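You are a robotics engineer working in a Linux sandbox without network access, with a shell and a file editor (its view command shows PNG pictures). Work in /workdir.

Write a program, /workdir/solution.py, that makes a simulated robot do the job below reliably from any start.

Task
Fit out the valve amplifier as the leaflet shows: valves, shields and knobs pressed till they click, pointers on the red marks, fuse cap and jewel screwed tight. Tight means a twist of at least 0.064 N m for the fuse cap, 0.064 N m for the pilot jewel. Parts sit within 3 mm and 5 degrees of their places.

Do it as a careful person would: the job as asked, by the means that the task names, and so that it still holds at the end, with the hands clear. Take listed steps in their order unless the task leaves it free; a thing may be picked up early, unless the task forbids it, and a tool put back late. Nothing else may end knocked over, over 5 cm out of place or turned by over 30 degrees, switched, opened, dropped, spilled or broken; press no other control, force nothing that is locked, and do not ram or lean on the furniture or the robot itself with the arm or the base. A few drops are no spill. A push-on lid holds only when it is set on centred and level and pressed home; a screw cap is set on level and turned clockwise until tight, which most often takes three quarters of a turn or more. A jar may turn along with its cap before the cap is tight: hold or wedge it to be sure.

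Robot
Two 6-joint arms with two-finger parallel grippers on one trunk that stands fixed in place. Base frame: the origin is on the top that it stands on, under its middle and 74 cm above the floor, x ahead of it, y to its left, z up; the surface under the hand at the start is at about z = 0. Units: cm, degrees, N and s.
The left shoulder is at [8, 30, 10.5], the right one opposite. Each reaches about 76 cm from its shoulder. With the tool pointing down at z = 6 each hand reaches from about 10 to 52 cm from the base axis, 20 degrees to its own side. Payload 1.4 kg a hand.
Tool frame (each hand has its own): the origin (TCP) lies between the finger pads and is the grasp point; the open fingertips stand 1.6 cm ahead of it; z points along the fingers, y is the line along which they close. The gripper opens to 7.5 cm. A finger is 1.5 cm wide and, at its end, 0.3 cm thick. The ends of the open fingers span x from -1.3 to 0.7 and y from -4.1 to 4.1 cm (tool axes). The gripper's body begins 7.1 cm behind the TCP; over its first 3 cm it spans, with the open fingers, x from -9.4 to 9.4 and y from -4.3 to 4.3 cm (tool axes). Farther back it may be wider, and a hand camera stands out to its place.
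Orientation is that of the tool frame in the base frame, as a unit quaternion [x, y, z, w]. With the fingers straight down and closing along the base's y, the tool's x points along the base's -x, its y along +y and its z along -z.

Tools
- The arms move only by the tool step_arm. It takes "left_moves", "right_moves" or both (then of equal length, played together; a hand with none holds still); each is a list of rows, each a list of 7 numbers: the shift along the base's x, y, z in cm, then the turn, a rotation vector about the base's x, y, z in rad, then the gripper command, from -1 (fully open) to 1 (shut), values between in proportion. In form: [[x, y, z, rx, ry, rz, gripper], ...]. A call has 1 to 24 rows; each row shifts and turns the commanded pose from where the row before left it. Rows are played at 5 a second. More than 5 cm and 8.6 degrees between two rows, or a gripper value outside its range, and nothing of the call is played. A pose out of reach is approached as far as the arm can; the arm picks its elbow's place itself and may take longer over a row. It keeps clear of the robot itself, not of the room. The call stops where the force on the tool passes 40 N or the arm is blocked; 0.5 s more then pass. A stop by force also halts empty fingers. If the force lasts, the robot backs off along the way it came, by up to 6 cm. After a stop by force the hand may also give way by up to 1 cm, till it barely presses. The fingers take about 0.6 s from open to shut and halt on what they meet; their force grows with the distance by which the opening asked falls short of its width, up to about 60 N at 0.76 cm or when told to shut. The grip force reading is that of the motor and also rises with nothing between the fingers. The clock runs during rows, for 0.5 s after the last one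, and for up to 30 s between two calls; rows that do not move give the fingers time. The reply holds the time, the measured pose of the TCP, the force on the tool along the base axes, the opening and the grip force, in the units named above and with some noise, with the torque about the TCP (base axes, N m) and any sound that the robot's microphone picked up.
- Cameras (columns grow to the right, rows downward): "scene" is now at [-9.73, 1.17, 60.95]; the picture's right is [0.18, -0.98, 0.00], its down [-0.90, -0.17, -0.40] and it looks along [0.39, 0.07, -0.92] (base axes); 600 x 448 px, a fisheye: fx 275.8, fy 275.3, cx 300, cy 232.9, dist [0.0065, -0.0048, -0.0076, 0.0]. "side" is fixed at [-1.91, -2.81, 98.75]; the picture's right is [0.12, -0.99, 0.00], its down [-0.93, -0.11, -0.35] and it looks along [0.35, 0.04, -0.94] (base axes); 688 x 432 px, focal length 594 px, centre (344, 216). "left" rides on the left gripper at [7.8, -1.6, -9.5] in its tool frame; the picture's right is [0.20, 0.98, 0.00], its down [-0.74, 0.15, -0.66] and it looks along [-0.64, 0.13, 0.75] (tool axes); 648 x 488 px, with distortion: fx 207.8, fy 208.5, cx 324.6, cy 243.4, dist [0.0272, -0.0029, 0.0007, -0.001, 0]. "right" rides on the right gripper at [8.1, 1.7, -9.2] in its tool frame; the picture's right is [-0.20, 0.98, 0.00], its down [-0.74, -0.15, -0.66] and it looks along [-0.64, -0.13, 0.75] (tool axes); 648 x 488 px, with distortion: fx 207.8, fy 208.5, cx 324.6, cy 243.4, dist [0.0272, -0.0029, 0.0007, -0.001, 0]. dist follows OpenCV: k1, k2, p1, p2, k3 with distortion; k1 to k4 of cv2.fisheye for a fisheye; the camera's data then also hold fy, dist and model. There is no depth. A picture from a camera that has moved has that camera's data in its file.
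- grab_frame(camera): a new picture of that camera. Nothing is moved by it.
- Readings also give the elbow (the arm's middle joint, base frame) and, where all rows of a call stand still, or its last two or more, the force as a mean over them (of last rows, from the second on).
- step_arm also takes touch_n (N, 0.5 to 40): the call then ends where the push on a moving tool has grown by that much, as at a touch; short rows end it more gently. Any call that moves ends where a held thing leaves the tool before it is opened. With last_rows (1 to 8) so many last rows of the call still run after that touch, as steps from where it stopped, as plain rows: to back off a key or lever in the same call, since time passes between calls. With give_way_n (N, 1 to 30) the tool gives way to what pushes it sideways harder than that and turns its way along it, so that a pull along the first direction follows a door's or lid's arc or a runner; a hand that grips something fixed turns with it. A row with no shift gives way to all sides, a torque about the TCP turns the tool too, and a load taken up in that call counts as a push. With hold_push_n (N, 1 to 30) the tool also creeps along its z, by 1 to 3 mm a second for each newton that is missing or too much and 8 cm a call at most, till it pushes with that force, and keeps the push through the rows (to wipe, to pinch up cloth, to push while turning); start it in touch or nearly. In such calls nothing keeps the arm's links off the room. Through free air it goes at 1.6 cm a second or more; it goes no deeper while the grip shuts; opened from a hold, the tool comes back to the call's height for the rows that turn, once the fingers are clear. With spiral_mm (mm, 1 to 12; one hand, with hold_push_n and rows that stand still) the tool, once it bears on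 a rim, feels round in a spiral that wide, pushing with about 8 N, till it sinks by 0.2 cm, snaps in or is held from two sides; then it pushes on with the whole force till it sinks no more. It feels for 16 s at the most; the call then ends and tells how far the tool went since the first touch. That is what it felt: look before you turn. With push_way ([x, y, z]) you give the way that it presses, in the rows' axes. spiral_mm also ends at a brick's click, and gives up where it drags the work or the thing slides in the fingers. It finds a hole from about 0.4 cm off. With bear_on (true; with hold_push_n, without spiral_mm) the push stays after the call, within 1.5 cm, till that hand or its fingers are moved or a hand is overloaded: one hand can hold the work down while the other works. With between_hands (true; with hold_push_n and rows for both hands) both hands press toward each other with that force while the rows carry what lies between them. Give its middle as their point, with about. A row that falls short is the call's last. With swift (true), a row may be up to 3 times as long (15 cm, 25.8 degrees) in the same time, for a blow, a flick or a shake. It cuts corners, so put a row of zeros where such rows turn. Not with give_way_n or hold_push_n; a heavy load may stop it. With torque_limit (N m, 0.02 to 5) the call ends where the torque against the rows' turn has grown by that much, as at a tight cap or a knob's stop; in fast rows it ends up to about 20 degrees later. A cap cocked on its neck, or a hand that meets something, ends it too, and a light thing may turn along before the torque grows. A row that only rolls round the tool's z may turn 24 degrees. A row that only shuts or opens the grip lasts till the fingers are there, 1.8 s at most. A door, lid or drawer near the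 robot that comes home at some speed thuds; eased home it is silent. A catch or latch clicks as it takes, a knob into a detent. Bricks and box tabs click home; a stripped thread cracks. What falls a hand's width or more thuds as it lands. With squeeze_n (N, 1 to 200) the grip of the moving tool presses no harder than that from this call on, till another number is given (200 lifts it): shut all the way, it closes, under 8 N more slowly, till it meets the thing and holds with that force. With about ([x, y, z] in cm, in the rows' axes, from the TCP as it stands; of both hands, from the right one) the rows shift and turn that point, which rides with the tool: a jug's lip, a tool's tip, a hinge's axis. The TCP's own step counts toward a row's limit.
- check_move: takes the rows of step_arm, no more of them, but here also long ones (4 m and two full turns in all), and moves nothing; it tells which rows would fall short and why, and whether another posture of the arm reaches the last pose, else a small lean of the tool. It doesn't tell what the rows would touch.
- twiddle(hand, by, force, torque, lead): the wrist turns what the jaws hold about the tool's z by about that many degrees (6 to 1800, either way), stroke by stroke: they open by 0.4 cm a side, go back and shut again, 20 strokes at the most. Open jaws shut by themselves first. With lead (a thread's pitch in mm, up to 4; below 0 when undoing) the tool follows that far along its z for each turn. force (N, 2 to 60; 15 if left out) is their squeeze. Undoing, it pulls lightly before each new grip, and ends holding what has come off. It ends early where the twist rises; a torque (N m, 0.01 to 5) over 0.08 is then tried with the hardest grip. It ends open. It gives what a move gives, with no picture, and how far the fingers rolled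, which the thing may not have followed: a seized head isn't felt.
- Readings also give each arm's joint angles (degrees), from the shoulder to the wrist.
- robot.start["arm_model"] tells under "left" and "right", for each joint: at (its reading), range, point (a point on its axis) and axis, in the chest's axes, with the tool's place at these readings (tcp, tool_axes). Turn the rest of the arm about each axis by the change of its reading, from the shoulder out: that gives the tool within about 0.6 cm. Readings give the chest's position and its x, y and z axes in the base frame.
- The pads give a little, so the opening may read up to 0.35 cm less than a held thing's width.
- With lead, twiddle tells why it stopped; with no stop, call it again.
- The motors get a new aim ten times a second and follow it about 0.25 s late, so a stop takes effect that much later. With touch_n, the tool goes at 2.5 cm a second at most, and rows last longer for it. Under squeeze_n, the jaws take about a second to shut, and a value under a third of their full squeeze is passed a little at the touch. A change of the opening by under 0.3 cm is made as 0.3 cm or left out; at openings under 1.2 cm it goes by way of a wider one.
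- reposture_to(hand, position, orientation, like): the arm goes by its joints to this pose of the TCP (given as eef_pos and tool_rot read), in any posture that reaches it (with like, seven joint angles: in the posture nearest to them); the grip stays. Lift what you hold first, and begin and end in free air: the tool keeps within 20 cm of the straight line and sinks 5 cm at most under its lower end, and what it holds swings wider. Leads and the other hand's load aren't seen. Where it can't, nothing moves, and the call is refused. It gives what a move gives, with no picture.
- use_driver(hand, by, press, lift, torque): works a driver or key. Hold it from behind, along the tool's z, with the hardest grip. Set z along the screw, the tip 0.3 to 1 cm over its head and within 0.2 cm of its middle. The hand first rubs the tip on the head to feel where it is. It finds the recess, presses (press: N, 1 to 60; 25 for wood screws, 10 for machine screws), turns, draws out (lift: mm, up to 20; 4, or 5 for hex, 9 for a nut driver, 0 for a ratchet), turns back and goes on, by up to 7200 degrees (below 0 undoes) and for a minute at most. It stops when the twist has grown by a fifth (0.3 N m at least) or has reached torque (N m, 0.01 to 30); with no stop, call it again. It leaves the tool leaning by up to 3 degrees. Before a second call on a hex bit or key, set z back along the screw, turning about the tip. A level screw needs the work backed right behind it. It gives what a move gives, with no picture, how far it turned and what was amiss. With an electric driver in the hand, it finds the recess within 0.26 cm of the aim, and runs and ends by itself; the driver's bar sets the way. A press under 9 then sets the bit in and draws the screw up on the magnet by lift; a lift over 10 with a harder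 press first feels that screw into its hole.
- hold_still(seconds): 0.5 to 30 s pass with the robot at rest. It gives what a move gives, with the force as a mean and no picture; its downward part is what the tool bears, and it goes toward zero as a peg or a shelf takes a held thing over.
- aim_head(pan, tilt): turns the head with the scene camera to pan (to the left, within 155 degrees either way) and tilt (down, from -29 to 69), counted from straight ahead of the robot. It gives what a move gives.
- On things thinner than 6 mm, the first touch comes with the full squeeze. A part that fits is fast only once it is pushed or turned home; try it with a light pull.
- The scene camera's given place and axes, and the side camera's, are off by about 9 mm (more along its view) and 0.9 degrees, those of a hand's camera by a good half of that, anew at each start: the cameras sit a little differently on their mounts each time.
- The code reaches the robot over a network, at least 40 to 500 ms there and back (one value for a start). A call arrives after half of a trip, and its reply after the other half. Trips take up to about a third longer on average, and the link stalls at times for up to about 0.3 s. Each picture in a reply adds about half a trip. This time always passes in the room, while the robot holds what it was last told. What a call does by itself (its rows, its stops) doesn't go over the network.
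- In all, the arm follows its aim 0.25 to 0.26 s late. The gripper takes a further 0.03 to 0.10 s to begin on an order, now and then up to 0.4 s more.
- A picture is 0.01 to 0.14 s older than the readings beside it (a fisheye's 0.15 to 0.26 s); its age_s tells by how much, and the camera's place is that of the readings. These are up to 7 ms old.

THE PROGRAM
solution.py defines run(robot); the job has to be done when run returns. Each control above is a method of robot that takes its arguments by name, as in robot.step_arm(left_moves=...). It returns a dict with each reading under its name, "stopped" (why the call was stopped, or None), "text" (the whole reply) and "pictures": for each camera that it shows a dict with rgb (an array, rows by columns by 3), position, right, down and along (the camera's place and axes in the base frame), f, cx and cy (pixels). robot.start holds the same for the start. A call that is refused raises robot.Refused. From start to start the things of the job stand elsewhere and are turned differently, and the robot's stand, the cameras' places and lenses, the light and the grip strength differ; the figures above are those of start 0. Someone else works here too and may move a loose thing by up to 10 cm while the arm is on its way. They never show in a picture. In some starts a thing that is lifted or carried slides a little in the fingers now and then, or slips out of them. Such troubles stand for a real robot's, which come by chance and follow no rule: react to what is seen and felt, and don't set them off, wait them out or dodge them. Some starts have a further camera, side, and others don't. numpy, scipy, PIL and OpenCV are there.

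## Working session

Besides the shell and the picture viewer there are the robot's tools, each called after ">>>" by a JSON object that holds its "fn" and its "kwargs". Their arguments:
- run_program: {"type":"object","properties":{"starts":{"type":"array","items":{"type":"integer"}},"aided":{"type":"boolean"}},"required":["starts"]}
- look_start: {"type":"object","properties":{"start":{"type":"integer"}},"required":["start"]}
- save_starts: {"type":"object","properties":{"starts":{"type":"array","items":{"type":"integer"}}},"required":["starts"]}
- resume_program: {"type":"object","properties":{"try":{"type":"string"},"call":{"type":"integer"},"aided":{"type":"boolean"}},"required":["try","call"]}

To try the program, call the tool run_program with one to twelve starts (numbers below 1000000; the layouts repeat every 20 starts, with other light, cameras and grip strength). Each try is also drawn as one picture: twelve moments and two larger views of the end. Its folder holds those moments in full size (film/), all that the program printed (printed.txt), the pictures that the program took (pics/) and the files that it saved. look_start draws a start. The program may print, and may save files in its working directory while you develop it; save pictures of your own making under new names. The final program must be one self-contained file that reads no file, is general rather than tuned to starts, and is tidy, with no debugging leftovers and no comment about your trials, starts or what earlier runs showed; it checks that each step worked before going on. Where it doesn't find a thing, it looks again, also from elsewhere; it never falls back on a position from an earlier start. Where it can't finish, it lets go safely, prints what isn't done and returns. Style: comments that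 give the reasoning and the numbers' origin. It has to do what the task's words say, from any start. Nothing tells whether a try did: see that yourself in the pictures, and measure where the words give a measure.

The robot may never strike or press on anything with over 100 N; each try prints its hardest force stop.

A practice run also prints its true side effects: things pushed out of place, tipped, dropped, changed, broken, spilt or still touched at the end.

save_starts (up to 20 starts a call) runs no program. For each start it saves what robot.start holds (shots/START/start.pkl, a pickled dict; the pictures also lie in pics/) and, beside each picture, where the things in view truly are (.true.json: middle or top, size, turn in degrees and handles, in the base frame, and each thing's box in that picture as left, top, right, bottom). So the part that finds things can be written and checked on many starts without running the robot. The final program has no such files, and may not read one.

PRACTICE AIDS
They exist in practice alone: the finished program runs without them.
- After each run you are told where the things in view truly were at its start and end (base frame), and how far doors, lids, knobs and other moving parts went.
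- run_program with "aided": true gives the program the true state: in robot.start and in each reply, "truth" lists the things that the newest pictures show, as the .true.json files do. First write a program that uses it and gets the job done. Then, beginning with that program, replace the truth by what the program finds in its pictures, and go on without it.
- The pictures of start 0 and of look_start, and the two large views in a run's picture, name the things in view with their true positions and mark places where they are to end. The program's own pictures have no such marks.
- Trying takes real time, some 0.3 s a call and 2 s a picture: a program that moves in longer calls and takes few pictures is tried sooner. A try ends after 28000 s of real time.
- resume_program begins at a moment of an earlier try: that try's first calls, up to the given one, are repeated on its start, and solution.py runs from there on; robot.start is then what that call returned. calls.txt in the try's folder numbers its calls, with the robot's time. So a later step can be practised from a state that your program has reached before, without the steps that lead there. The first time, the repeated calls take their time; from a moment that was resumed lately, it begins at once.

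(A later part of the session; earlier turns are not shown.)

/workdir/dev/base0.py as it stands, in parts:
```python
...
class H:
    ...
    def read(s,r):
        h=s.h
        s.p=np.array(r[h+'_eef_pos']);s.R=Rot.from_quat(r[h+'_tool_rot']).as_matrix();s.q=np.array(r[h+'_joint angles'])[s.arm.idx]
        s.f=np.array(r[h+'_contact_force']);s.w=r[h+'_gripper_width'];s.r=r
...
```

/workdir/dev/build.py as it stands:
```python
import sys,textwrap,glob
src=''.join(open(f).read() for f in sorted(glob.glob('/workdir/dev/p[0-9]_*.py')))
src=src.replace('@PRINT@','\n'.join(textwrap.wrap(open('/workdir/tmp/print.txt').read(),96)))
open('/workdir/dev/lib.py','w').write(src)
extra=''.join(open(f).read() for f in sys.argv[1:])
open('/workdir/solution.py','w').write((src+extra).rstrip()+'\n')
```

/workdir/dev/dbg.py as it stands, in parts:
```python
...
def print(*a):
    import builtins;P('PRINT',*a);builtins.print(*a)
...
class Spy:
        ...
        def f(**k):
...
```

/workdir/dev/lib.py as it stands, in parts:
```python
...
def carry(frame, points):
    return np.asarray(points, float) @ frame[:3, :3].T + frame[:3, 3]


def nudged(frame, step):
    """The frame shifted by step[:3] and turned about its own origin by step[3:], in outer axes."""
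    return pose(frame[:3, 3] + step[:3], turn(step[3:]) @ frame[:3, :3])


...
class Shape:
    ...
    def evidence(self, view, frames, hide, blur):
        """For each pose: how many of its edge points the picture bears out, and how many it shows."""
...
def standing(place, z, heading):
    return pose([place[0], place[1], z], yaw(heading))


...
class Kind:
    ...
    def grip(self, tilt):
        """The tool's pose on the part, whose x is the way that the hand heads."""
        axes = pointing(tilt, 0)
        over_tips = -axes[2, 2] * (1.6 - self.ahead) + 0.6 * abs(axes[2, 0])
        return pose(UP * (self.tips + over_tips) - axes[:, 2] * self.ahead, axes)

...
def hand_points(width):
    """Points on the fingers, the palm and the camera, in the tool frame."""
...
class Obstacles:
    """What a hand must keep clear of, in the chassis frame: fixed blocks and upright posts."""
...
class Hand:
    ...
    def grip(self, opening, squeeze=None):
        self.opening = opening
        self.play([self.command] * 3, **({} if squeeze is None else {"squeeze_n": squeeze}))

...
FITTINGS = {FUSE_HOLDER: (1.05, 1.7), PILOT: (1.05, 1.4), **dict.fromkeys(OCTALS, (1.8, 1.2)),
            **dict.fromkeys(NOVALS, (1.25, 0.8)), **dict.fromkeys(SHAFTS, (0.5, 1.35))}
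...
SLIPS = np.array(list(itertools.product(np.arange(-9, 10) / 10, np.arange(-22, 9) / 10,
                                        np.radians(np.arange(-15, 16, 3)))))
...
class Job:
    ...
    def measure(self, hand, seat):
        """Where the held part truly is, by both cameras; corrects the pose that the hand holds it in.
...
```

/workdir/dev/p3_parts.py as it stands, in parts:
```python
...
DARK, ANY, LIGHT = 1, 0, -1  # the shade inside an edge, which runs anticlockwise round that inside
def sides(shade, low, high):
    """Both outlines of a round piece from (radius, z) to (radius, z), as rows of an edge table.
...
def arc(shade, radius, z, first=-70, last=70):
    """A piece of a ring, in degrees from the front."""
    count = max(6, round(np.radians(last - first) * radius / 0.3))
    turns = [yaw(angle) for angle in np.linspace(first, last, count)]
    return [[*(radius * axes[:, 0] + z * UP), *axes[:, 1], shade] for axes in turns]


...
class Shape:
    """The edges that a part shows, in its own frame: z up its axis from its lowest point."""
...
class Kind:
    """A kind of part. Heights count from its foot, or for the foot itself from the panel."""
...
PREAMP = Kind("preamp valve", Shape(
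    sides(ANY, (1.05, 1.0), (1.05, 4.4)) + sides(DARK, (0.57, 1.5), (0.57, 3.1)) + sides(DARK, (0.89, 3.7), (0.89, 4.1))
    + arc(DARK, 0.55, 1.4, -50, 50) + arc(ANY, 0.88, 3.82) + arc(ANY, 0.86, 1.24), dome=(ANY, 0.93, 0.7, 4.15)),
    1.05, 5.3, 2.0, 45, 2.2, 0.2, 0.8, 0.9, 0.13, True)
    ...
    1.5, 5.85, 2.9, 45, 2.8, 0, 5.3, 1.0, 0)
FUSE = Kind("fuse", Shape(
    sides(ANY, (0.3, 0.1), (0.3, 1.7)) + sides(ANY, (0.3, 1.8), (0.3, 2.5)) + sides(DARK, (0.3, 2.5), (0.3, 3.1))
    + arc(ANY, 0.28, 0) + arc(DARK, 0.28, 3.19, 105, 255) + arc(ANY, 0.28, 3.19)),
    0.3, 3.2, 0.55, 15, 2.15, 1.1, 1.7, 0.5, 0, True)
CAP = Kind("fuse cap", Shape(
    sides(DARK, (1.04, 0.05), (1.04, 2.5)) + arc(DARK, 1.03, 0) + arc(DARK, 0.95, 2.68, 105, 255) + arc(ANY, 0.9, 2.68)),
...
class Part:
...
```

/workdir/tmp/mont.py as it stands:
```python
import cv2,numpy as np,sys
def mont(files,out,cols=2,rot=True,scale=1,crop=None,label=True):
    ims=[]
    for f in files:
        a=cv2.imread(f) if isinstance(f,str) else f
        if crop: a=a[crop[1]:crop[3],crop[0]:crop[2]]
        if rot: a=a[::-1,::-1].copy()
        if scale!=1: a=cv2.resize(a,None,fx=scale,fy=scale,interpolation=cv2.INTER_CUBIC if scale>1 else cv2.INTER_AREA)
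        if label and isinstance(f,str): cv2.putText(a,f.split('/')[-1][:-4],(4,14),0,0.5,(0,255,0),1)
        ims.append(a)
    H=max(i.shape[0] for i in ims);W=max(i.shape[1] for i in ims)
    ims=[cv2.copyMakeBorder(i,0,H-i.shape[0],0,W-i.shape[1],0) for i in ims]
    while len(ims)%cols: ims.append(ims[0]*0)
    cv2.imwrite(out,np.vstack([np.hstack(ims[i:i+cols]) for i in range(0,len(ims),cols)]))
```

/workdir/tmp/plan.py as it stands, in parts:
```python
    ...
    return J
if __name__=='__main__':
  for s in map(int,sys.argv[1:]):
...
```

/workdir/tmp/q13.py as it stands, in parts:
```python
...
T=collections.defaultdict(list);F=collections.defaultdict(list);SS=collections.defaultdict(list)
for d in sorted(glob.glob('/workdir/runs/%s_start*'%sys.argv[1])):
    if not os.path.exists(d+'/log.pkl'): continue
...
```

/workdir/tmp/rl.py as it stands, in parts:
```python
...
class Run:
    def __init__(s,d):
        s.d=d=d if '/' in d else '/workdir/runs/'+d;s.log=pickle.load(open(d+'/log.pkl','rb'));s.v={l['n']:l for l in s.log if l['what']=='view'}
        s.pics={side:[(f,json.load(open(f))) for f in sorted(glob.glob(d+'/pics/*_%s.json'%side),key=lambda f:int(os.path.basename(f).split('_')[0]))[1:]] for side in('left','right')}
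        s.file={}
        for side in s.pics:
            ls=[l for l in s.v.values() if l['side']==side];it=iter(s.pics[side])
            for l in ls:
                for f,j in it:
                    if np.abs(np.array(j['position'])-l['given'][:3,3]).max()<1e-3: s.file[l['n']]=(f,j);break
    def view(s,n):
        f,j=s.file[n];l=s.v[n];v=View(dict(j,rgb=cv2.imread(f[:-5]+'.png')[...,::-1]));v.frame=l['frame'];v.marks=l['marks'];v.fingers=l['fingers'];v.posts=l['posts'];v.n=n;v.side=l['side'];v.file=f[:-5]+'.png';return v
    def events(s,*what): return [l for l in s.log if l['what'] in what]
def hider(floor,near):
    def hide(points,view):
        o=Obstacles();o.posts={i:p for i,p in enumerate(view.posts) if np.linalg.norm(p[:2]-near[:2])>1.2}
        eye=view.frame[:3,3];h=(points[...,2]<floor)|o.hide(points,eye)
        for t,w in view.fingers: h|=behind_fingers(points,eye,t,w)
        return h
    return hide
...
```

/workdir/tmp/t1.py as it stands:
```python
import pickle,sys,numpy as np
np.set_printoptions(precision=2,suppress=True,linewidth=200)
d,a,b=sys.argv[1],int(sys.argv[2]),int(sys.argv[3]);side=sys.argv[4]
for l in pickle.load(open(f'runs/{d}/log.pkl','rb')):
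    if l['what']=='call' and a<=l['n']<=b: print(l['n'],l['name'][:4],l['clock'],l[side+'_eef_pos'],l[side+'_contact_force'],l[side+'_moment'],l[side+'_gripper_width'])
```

```bash
cd /workdir && python3 - <<'E'
import re
p='dev/p3_parts.py';s=open(p).read()
old=s[s.index('FUSE = Kind('):s.index('CAP = Kind(')]
new='''FUSE = Kind("fuse", Shape(
    sides(ANY, (0.3, 0.1), (0.3, 2.5)) + sides(DARK, (0.3, 2.5), (0.3, 3.1)) + arc(ANY, 0.28, 0)
    + arc(ANY, 0.28, 3.19, 105, 255) + arc(ANY, 0.28, 3.19) + arc(DARK, 0.42, 1.72, -110, 110)),  # its hole
    0.3, 3.2, 0.55, 15, 2.15, 1.1, 1.7, 0.5, 0, True)
'''
s=s.replace(old,new);open(p,'w').write(s)
E
python3 dev/build.py dev/dbg.py && cd tmp && cat > mr.py <<'E'
from rl import *
import types
def replay(kind,runs,verbose=False,measure=Job.measure):
    out=[]
    for d,r in runs:
        hand=None;seat=None
        evs=[e for e in r.log if e['what'] in('grasped','measure') and e['kind']==kind.name]
        for e in evs:
            h=[h for h in e['hands'] if h[2] is not None][0]
            if e['what']=='grasped':
                hand=types.SimpleNamespace(part=Part(kind,None),grasped=h[2],held=h[2],belief=-0.3*(SLIPS[:,:2]**2).sum(1)-10*SLIPS[:,2]**2,other=types.SimpleNamespace());i=0;continue
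            if not e['truth']: continue
            vs=[r.cache.setdefault(n,None) or r.view(n) for n in e['views']]
            hand.other.look=lambda:vs[0];hand.look=lambda:vs[1];hand.true=lambda:h[1]
            seat=min(FITTINGS,key=lambda s:np.linalg.norm(e['truth'][0][:2]-s))
            job=Job.__new__(Job);job.obstacles=Obstacles();job.obstacles.posts={(seat if np.linalg.norm(p[:2]-seat)<.6 else k):p for k,p in enumerate(vs[0].posts)}
            measure(job,hand,seat);f=h[1]@hand.held;err=f[:3,3]-e['truth'][0];dt=np.degrees(np.arccos(min(1,f[2,2])))-e['truth'][2]
            out.append([np.hypot(*err[:2]),err[2],dt,i]);i+=1
            if verbose and (out[-1][0]>.22 or abs(dt)>3.5 or abs(err[2])>.22): print('   ',d[-7:],e['views'],err,'%.1f'%dt,SLIPS[hand.belief.argmax()]*[1,1,57.3])
    a=np.array(out);print(kind.name,len(a),'xy p50/90/99/max',np.percentile(a[:,0],[50,90,99,100]),'z',np.percentile(abs(a[:,1]),[50,90,100]),'tilt',np.percentile(abs(a[:,2]),[50,90,100]))
    return a
def load(*pre):
    runs=[(d,Run(d)) for p in pre for d in sorted(glob.glob('/workdir/runs/%s_start*'%p)) if os.path.exists(d+'/log.pkl')]
    for d,r in runs: r.cache={}
    return runs
if __name__=='__main__':
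    runs=load('013')
    replay(FUSE,runs,1)
    replay(PREAMP,runs,1)
    base=PREAMP.shape
    PREAMP.shape=Shape(base.rings.tolist()+sides(ANY,(.63,.05),(.63,.75)),base.dome);replay(PREAMP,runs,1)
E
time python3 mr.py
```

```text
    start10 [428, 429] [-0.02 -0.    0.52] 0.3 [ 0.1  0.4 -3. ]
    _start2 [407, 408] [0.02 0.02 0.63] -1.7 [0.2 0.4 0. ]
    _start3 [421, 422] [-0.27  0.13  0.42] 0.5 [-0.2  0.2  0. ]
fuse 35 xy p50/90/99/max [0.05 0.11 0.25 0.3 ] z [0.02 0.06 0.63] tilt [0.47 1.22 1.74]
    _start0 [251, 252] [-0.08 -0.25  0.01] 3.6 [-0.4 -0.1  3. ]
    start10 [243, 244] [ 0.04  0.01 -0.28] -0.5 [ 0.1 -0.6  0. ]
    start14 [174, 175] [-0.06  0.01 -0.26] 0.6 [-0.1 -0.1  0. ]
    start14 [188, 189] [-0.03  0.04  0.04] -3.7 [-0.2  0.1 -3. ]
    start17 [176, 177] [0.14 0.04 0.01] 3.6 [-0.1 -0.3 -3. ]
    start17 [212, 213] [-0.68 -0.15  0.05] 0.6 [-0.4 -0.3  0. ]
    start17 [217, 218] [-0.51 -0.15 -0.01] -0.4 [-0.4 -0.3  0. ]
    start17 [220, 221] [-0.52 -0.09 -0.04] 0.1 [-0.4 -0.3  0. ]
    start17 [227, 228] [-0.56 -0.04 -0.02] 0.7 [-0.4 -0.3  0. ]
    start17 [235, 236] [-0.57 -0.13  0.  ] 0.4 [-0.4 -0.3  0. ]
    start17 [246, 247] [ 0.1   0.04 -0.02] 5.7 [-0.2 -0.4 -6. ]
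    start17 [251, 252] [-0.4  -0.05 -0.03] -5.5 [-0.2 -0.4 -6. ]
    start17 [256, 257] [-0.25 -0.   -0.12] -5.4 [-0.2 -0.4 -6. ]
    start17 [259, 260] [-0.22 -0.03 -0.04] -5.7 [-0.2 -0.4 -6. ]
    _start2 [177, 178] [-0.15 -0.17 -0.24] 2.4 [ 0.  -0.5  3. ]
    _start2 [182, 183] [ 0.11 -0.03 -0.25] -1.0 [ 0.  -0.5  3. ]
    _start7 [258, 259] [ 0.05 -0.03  0.03] 4.0 [-0.2 -0.3 -3. ]
    _start8 [179, 180] [ 0.05  0.04 -0.24] 2.6 [-0.1 -0.2 -3. ]
preamp valve 139 xy p50/90/99/max [0.07 0.17 0.58 0.69] z [0.03 0.08 0.28] tilt [0.51 2.76 5.69]
    _start0 [206, 207] [-0.22 -0.14 -0.03] -0.4 [-0.2 -0.3  0. ]
    _start0 [225, 226] [-0.23 -0.08  0.02] -1.6 [-0.2 -0.3 -3. ]
    _start0 [251, 252] [-0.12 -0.24  0.01] 3.8 [-0.4 -0.1  3. ]
    start10 [243, 244] [-0.36 -0.03 -0.04] -0.2 [-0.4 -0.4  0. ]
    start14 [188, 189] [-0.02  0.05  0.04] -3.6 [-0.2  0.1 -3. ]
    start17 [217, 218] [-0.48 -0.15 -0.02] -0.2 [-0.4 -0.3  0. ]
    start17 [220, 221] [-0.5  -0.09 -0.04] 0.4 [-0.4 -0.3  0. ]
    start17 [227, 228] [-0.53 -0.04 -0.02] 0.3 [-0.4 -0.3  0. ]
    start17 [235, 236] [-0.53 -0.12 -0.  ] 0.9 [-0.4 -0.3  0. ]
    start17 [246, 247] [0.21 0.06 0.  ] 7.6 [-0.2 -0.4 -9. ]
    start17 [251, 252] [-0.19 -0.02 -0.09] -5.4 [-0.2 -0.4 -9. ]
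    start17 [256, 257] [-0.2   0.01 -0.11] -4.6 [-0.2 -0.4 -6. ]
    start17 [259, 260] [-0.12 -0.01  0.29] -2.2 [-0.4 -0.1 -9. ]
    start17 [293, 294] [-0.21 -0.1   0.04] 1.5 [ 0.  -0.3  0. ]
    _start2 [247, 248] [-0.17 -0.1  -0.02] 3.7 [ 0.3 -0.4  3. ]
    _start3 [283, 284] [0.14 0.06 0.02] 3.6 [ 0.  -0.3 -3. ]
    _start7 [176, 177] [-0.2  -0.13  0.01] 2.2 [ 0.  -0.3  3. ]
    _start7 [258, 259] [ 0.06 -0.01  0.04] 4.2 [-0.2 -0.3 -3. ]
preamp valve 139 xy p50/90/99/max [0.08 0.19 0.52 0.54] z [0.03 0.07 0.29] tilt [0.54 2.65 7.63]
real	7m9.543s
user	7m3.385s
sys	0m4.902s
```

```bash
cd /workdir && grep -n -A4 '^FUSE = ' dev/p3_parts.py && ls -la --time-style=full-iso dev/p*.py solution.py | cut -c30-
```

```text
218:FUSE = Kind("fuse", Shape(
219-    sides(ANY, (0.3, 0.1), (0.3, 2.5)) + sides(DARK, (0.3, 2.5), (0.3, 3.1)) + arc(ANY, 0.28, 0)
220-    + arc(ANY, 0.28, 3.19, 105, 255) + arc(ANY, 0.28, 3.19) + arc(DARK, 0.42, 1.72, -110, 110)),  # its hole
221-    0.3, 3.2, 0.55, 15, 2.15, 1.1, 1.7, 0.5, 0, True)
222-CAP = Kind("fuse cap", Shape(
6 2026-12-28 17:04:03.274257078 +0000 dev/p1_core.py
2 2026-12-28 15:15:51.128076546 +0000 dev/p2_panel.py
3 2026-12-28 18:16:12.353742395 +0000 dev/p3_parts.py
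1 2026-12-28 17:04:03.267970493 +0000 dev/p4_motion.py
7 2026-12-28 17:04:03.268207342 +0000 dev/p5_job.py
6 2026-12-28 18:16:12.382355375 +0000 solution.py
```

```bash
cd /workdir/tmp && cat > q16.py <<'E'
from rl import *
r=Run('013_start17');k=PREAMP
g=[e for e in r.log if e['what']=='grasped' and e['n']==203][0];held=[h for h in g['hands'] if h[2] is not None][0][2]
for e in r.events('measure'):
    if e['views'][-1] in(208,213,218,221):
        tool=[h for h in e['hands'] if h[2] is not None][0][1];start=tool@held;pads=carry(tool,[0,0,k.ahead]);across=tool[:3,1]
        slopes=np.array([[*start[:3,0],0,0,0],[*start[:3,2],0,0,0],[*np.cross(across,start[:3,3]-pads),*across]])
        S=np.array([(f,-.3,np.radians(t)) for t in(-3,0) for f in np.arange(-6,4)/10]);frames=np.array([nudged(start,s) for s in S@slopes])
        print(e['views'],'dx',(frames[:,0,3]-e['truth'][0][0]))
        for n in e['views']:
            v=r.view(n);a,s=k.shape.evidence(v,frames,hider(.8,e['truth'][0]),.8);print('   ',n,a.round(0).astype(int),s.astype(int)[[0,9]])
E
python3 q16.py
```

```text
[207, 208] dx [-0.49 -0.39 -0.29 -0.19 -0.1   0.    0.1   0.2   0.3   0.39 -0.67 -0.57 -0.47 -0.38 -0.28 -0.18 -0.08  0.02  0.11  0.21]
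    207 [ 5  6  4  7  6 15 16 13  5 -1  2  6  7  5  7 10 12 15 10  0] [24 37]
    208 [23 26 26 23 21 24 24 21 21 23 24 26 28 25 23 21 23 23 22 22] [62 62]
[212, 213] dx [-0.63 -0.53 -0.43 -0.33 -0.24 -0.14 -0.04  0.06  0.15  0.25 -0.81 -0.71 -0.61 -0.52 -0.42 -0.32 -0.22 -0.12 -0.03  0.07]
    212 [ 6  6  5  9  9 15 11  7  3 -2  4  7  4  7  5  8 11  7  8 -3] [21 37]
    213 [26 26 27 25 21 16 13 13 13 14 24 28 29 28 23 17 12 13 15 14] [62 62]
[217, 218] dx [-0.48 -0.38 -0.28 -0.18 -0.09  0.01  0.11  0.21  0.31  0.4  -0.66 -0.56 -0.46 -0.37 -0.27 -0.17 -0.07  0.03  0.12  0.22]
    217 [ 4  5  5  4  7 12  9  7  5 -1  2  3  4  4  7  7  7  7  8  2] [22 36]
    218 [21 22 23 23 18 15 13 15 17 18 19 24 26 26 22 16 12 14 18 18] [62 62]
[220, 221] dx [-0.52 -0.42 -0.32 -0.23 -0.13 -0.03  0.07  0.17  0.26  0.36 -0.7  -0.6  -0.51 -0.41 -0.31 -0.21 -0.11 -0.02  0.08  0.18]
    220 [ 3  5  5  4  4 11  8  5  4 -1  1  3  3  3  4  5  8  7 12  2] [23 36]
    221 [21 22 23 22 19 17 16 16 16 17 19 24 24 23 20 17 16 18 19 17] [62 62]
```

```bash
cd /workdir/tmp && cat > q17.py <<'E'
from rl import *
HOME={'valve shield':[(1.5,-21.5),(1.5,-27.7),(1.5,-33.9)],'pointer knob':[(-5.67,-21.2),(-5.63,-27.45),(-5.69,-33.55)],'fuse cap':[(-5.7,30)],'pilot jewel':[(-5.7,23.5)]}
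for d in sorted(glob.glob('/workdir/runs/%s_start*'%sys.argv[1])):
    if not os.path.exists(d+'/log.pkl'): continue
    log=pickle.load(open(d+'/log.pkl','rb'));views=[l for l in log if l['what']=='view'];seen=None
    for i,v in enumerate(views):
        odd=[t for t in v['truth'] if t[0] in HOME and t[1][2]<-5 and min(np.linalg.norm(t[1][:2]-h) for h in HOME[t[0]])>1]
        if odd:
            t=odd[0];gone=[h for h in HOME[t[0]] if not any(u[0]==t[0] and np.linalg.norm(u[1][:2]-h)<1 for u in v['truth'])]
            print(d[-7:],v['n'],v['clock'],t[0],t[1],round(t[2]),'gone',gone,'hands',[f[0][:3,3] for f in v['fingers']][:1])
            for h in gone:
                last=[w for w in views[:i] if any(u[0]==t[0] and np.linalg.norm(u[1][:2]-h)<1 for u in w['truth'])][-1];print('    last seen',h,last['n'],last['clock'],last['fingers'][0][0][:3,3])
            break
for tilt in(25,40):
    p=carry(standing((9,-28.5),-5.4,0)@PREAMP.grip(tilt),hand_points(3.7));print(tilt,[(x,p[(p[:,0]>=x)&(p[:,0]<x+2),2].min().round(1)) for x in range(-6,10,2) if ((p[:,0]>=x)&(p[:,0]<x+2)).any()])
E
python3 q17.py 013
```

```text
start12 620 1122.9 pointer knob [  0.35 -24.43  -5.42] 33 gone [(-5.67, -21.2)] hands [array([ -6.18, -21.34,   0.44])]
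    last seen (-5.67, -21.2) 618 1119.3 [ -2.63 -12.55   3.84]
start14 732 1445.1 pointer knob [  1.56 -28.12  -5.42] 9 gone [(-5.67, -21.2), (-5.63, -27.45), (-5.69, -33.55)] hands [array([  0.74, -27.98,   0.15])]
    last seen (-5.67, -21.2) 637 1280.6 [ -6.09 -21.56  -0.79]
    last seen (-5.63, -27.45) 678 1350.8 [ -6.1  -27.17  -0.91]
    last seen (-5.69, -33.55) 721 1424.0 [ -5.77 -33.62  -1.06]
start17 275 533.4 valve shield [  3.21 -31.3   -5.44] 1 gone [(1.5, -33.9)] hands [array([  8.28, -33.52,   3.12])]
    last seen (1.5, -33.9) 272 523.7 [-0.54  0.09  8.09]
_start2 198 330.2 valve shield [ -2.18 -27.51  -5.44] 0 gone [(1.5, -27.7)] hands [array([  8.03, -28.29,   3.19])]
    last seen (1.5, -27.7) 195 321.8 [-0.64  5.84  7.63]
_start3 584 1069.2 pointer knob [  0.13 -19.01  -5.42] 32 gone [(-5.67, -21.2)] hands [array([ -6.22, -21.47,   0.57])]
    last seen (-5.67, -21.2) 582 1065.5 [ -2.82 -12.4    4.36]
_start5 708 1321.0 pointer knob [  1.79 -34.2   -5.42] -17 gone [(-5.67, -21.2), (-5.63, -27.45), (-5.69, -33.55)] hands [array([  0.82, -33.53,   0.46])]
    last seen (-5.67, -21.2) 603 1142.5 [ -5.61 -21.23  -1.  ]
    last seen (-5.63, -27.45) 652 1225.2 [ -6.1  -27.2   -0.99]
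    last seen (-5.69, -33.55) 698 1302.9 [ -5.83 -33.46  -0.94]
_start7 729 1533.3 pointer knob [  1.41 -27.8   -5.42] 11 gone [(-5.67, -21.2), (-5.63, -27.45), (-5.69, -33.55)] hands [array([  0.8 , -27.78,   0.45])]
    last seen (-5.67, -21.2) 623 1332.5 [ -5.51 -21.27  -0.98]
    last seen (-5.63, -27.45) 684 1446.9 [ -5.95 -27.14  -1.  ]
    last seen (-5.69, -33.55) 717 1507.7 [ -5.48 -33.79  -0.94]
_start8 47 94.3 valve shield [ -1.8  -29.4   -5.44] -1 gone [(1.5, -27.7)] hands [array([-6.92, -6.92,  6.16])]
    last seen (1.5, -27.7) 40 75.8 [ 2.01 24.43  5.32]
25 [(-6, np.float64(3.8)), (-2, np.float64(2.7)), (0, np.float64(7.0)), (2, np.float64(3.5)), (4, np.float64(3.0)), (6, np.float64(-0.9)), (8, np.float64(-3.3))]
40 [(-6, np.float64(0.0)), (-4, np.float64(-0.2)), (-2, np.float64(4.6)), (0, np.float64(1.6)), (2, np.float64(3.3)), (4, np.float64(1.2)), (6, np.float64(-1.3)), (8, np.float64(-3.3))]
```

```bash
cd /workdir; python3 tmp/t1.py 013_start2 197 206 right; awk '$1>=322 && $1<=360' runs/013_start2/out.txt | cut -c1-200; echo; python3 tmp/t1.py 013_start0 197 210 right;awk '$1>=335 && $1<=375' runs/013_start0/out.txt | grep -E "grasp|==" | cut -c1-200; cd tmp; python3 - <<'E'
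from rl import *
r=Run('013_start2');ims=[]
ns=[n for n in r.v if 195<=n<=215];print(ns,[r.v[n]['side'] for n in ns])
v=r.view(198);ims.append(cv2.imread(v.file)[::-1,::-1].copy())
for n in ns[-2:]:
    ims.append(cv2.imread(r.view(n).file)[::-1,::-1].copy())
e=r.events('check')[3]
ims.append(cv2.imread(r.view(e['views'][0]).file)[::-1,::-1].copy())
mont(ims,'/workdir/tmp/a.png',cols=2,rot=False)
E
```

```text
197 step 330.2 [41.09, -26.91, 9.95] [-2.9, -0.3, -1.1] [-0.02, 0.1, -0.01] 3.7
199 step 332.6 [41.68, -26.8, 8.99] [-0.2, -1.3, 1.8] [0.04, 0.05, 0.01] 3.7
200 step 334.8 [41.79, -27.02, 9.02] [-0.9, 0.0, 1.1] [0.03, 0.02, -0.06] 3.7
202 step 337.3 [41.79, -26.82, 5.24] [0.0, -1.0, 0.2] [0.04, 0.04, 0.01] 3.7
203 step 338.9 [41.81, -26.84, 5.19] [0.0, -1.8, 1.7] [0.05, 0.1, 0.01] 2.0
204 step 340.9 [41.49, -26.87, 7.09] [0.9, 0.0, -1.9] [0.01, -0.03, 0.01] 2.0
205 step 346.6 [27.35, -4.32, 15.26] [-1.2, -3.5, -3.0] [-0.04, 0.03, 0.0] 1.98
206 step 348.4 [32.12, 1.42, 13.22] [-1.4, -2.6, -2.1] [-0.03, 0.01, -0.02] 1.98
  322    check 195 marks [26, 22] score 0.51 at [-0.38  5.78  0.1 ] moved [ 0.02 -0.02 -0.03] tilt 0.0 yaw -0.0 | err [ 0.04 -0.02 -0.03] tilt 0 yaw 21.2
  322 == preamp valve (-0.4, 0.0) call 195 cpu 46
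  322  grasp right 40 5 [  8.76 -28.55  -5.4 ]
  330    sight 198 marks [0] score 0.63 at [  8.83 -28.42  -5.37] moved [0.07 0.13 0.03] tilt 0.0 yaw -0.0 | err [-0.2   0.04 -0.  ] tilt 0 yaw 0.2
  335     settle x2 [ 0.05 -0.    0.1 ] lead [ 0.22  0.4   0.49 -0.66 -0.07 -0.29]
  335    sight 201 marks [0] score 0.55 at [  8.83 -28.26  -5.43] moved [ 0.    0.16 -0.06] tilt 0.0 yaw -0.0 | err [-0.2   0.2  -0.06] tilt 0 yaw 0.2
  341  grasped True 204 2.0
  351    measure 209 marks [35, 32] score [ 0.43  0.31  0.2  -0.3   0.  ] at [-0.77 -0.24  2.12] moved [ 0.25  0.01 -0.34] tilt 0.9 yaw 10.4 | err [ 0.03 -0.04  0.09] tilt 1 yaw 5.2
  357     settle x2 [ 0.   -0.01  0.01] lead [ 0.21  0.59  0.44 -0.73  0.26 -0.54]
  357    measure 213 marks [35, 29] score [ 0.53  0.31  0.2  -0.4   0.  ] at [-0.23 -0.14  1.02] moved [-0.02  0.01 -0.03] tilt 1.0 yaw 9.8 | err [-0.03 -0.04 -0.01] tilt 1 yaw 4.2

197 step 368.6 [42.02, -26.28, 9.23] [0.0, 0.8, 1.3] [0.05, 0.05, 0.01] 3.7
198 step 370.7 [41.8, -26.63, 8.97] [-2.5, 0.3, 0.1] [0.03, -0.07, -0.02] 3.7
200 step 373.6 [41.51, -26.64, 5.3] [-0.7, -0.4, 1.3] [0.02, 0.07, 0.03] 3.7
201 step 375.8 [41.54, -26.6, 5.16] [-1.1, 0.2, 0.9] [0.02, 0.02, -0.02] 1.99
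202 step 378.0 [41.32, -26.68, 7.21] [1.6, 0.6, -1.7] [0.07, -0.04, -0.06] 1.99
203 step 383.8 [26.72, -4.99, 15.53] [-1.5, -3.5, -2.2] [0.02, 0.0, 0.05] 1.99
204 step 386.0 [32.35, 1.86, 12.82] [-3.0, -3.6, -2.5] [-0.02, 0.02, -0.04] 1.99
205 step 387.8 [32.36, 1.86, 12.84] [-1.7, -3.6, -1.6] [-0.05, -0.03, -0.07] 1.99
208 step 392.1 [32.71, 2.13, 11.84] [0.0, 1.2, 1.9] [0.02, 0.04, -0.01] 1.97
209 step 394.3 [32.75, 2.46, 11.84] [-0.6, -0.9, 1.8] [0.04, 0.06, 0.0] 1.97
210 step 396.5 [32.81, 2.33, 11.57] [-0.6, -2.5, -1.0] [0.13, 0.01, 0.0] 1.97
  354 == preamp valve (-0.4, 0.0) call 192 cpu 44
  354  grasp right 40 7 [  9.14 -28.56  -5.4 ]
[195, 198, 201, 208, 209, 212, 213] ['right', 'right', 'right', 'left', 'right', 'left', 'right']
```

View /workdir/tmp/a.png

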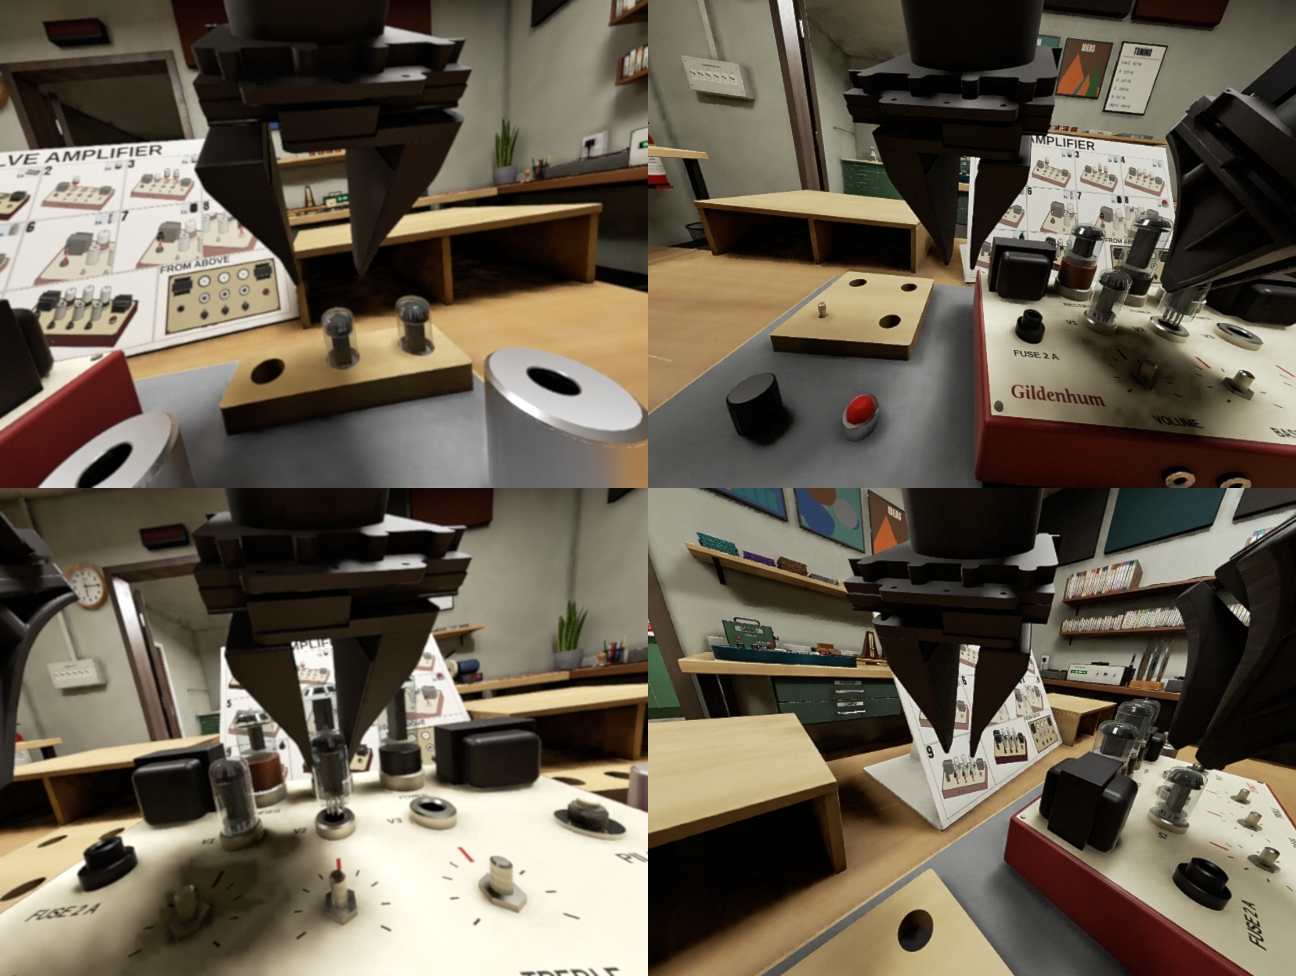

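```bash
cd /workdir && wc -l dev/*.py && cat dev/build.py
```

```text
    64 dev/base0.py
     6 dev/build.py
   125 dev/dbg.py
    22 dev/geo.py
  1625 dev/lib.py
   214 dev/p1_core.py
   242 dev/p2_panel.py
   283 dev/p3_parts.py
   329 dev/p4_motion.py
   535 dev/p5_job.py
    13 dev/s1.py
    44 dev/s2.py
    20 dev/s3.py
    71 dev/s4.py
   180 dev/s5.py
    29 dev/s6.py
    51 dev/x1.py
     1 dev/x2.py
  3854 total
import sys,textwrap,glob
src=''.join(open(f).read() for f in sorted(glob.glob('/workdir/dev/p[0-9]_*.py')))
src=src.replace('@PRINT@','\n'.join(textwrap.wrap(open('/workdir/tmp/print.txt').read(),96)))
open('/workdir/dev/lib.py','w').write(src)
extra=''.join(open(f).read() for f in sys.argv[1:])
open('/workdir/solution.py','w').write((src+extra).rstrip()+'\n')
```

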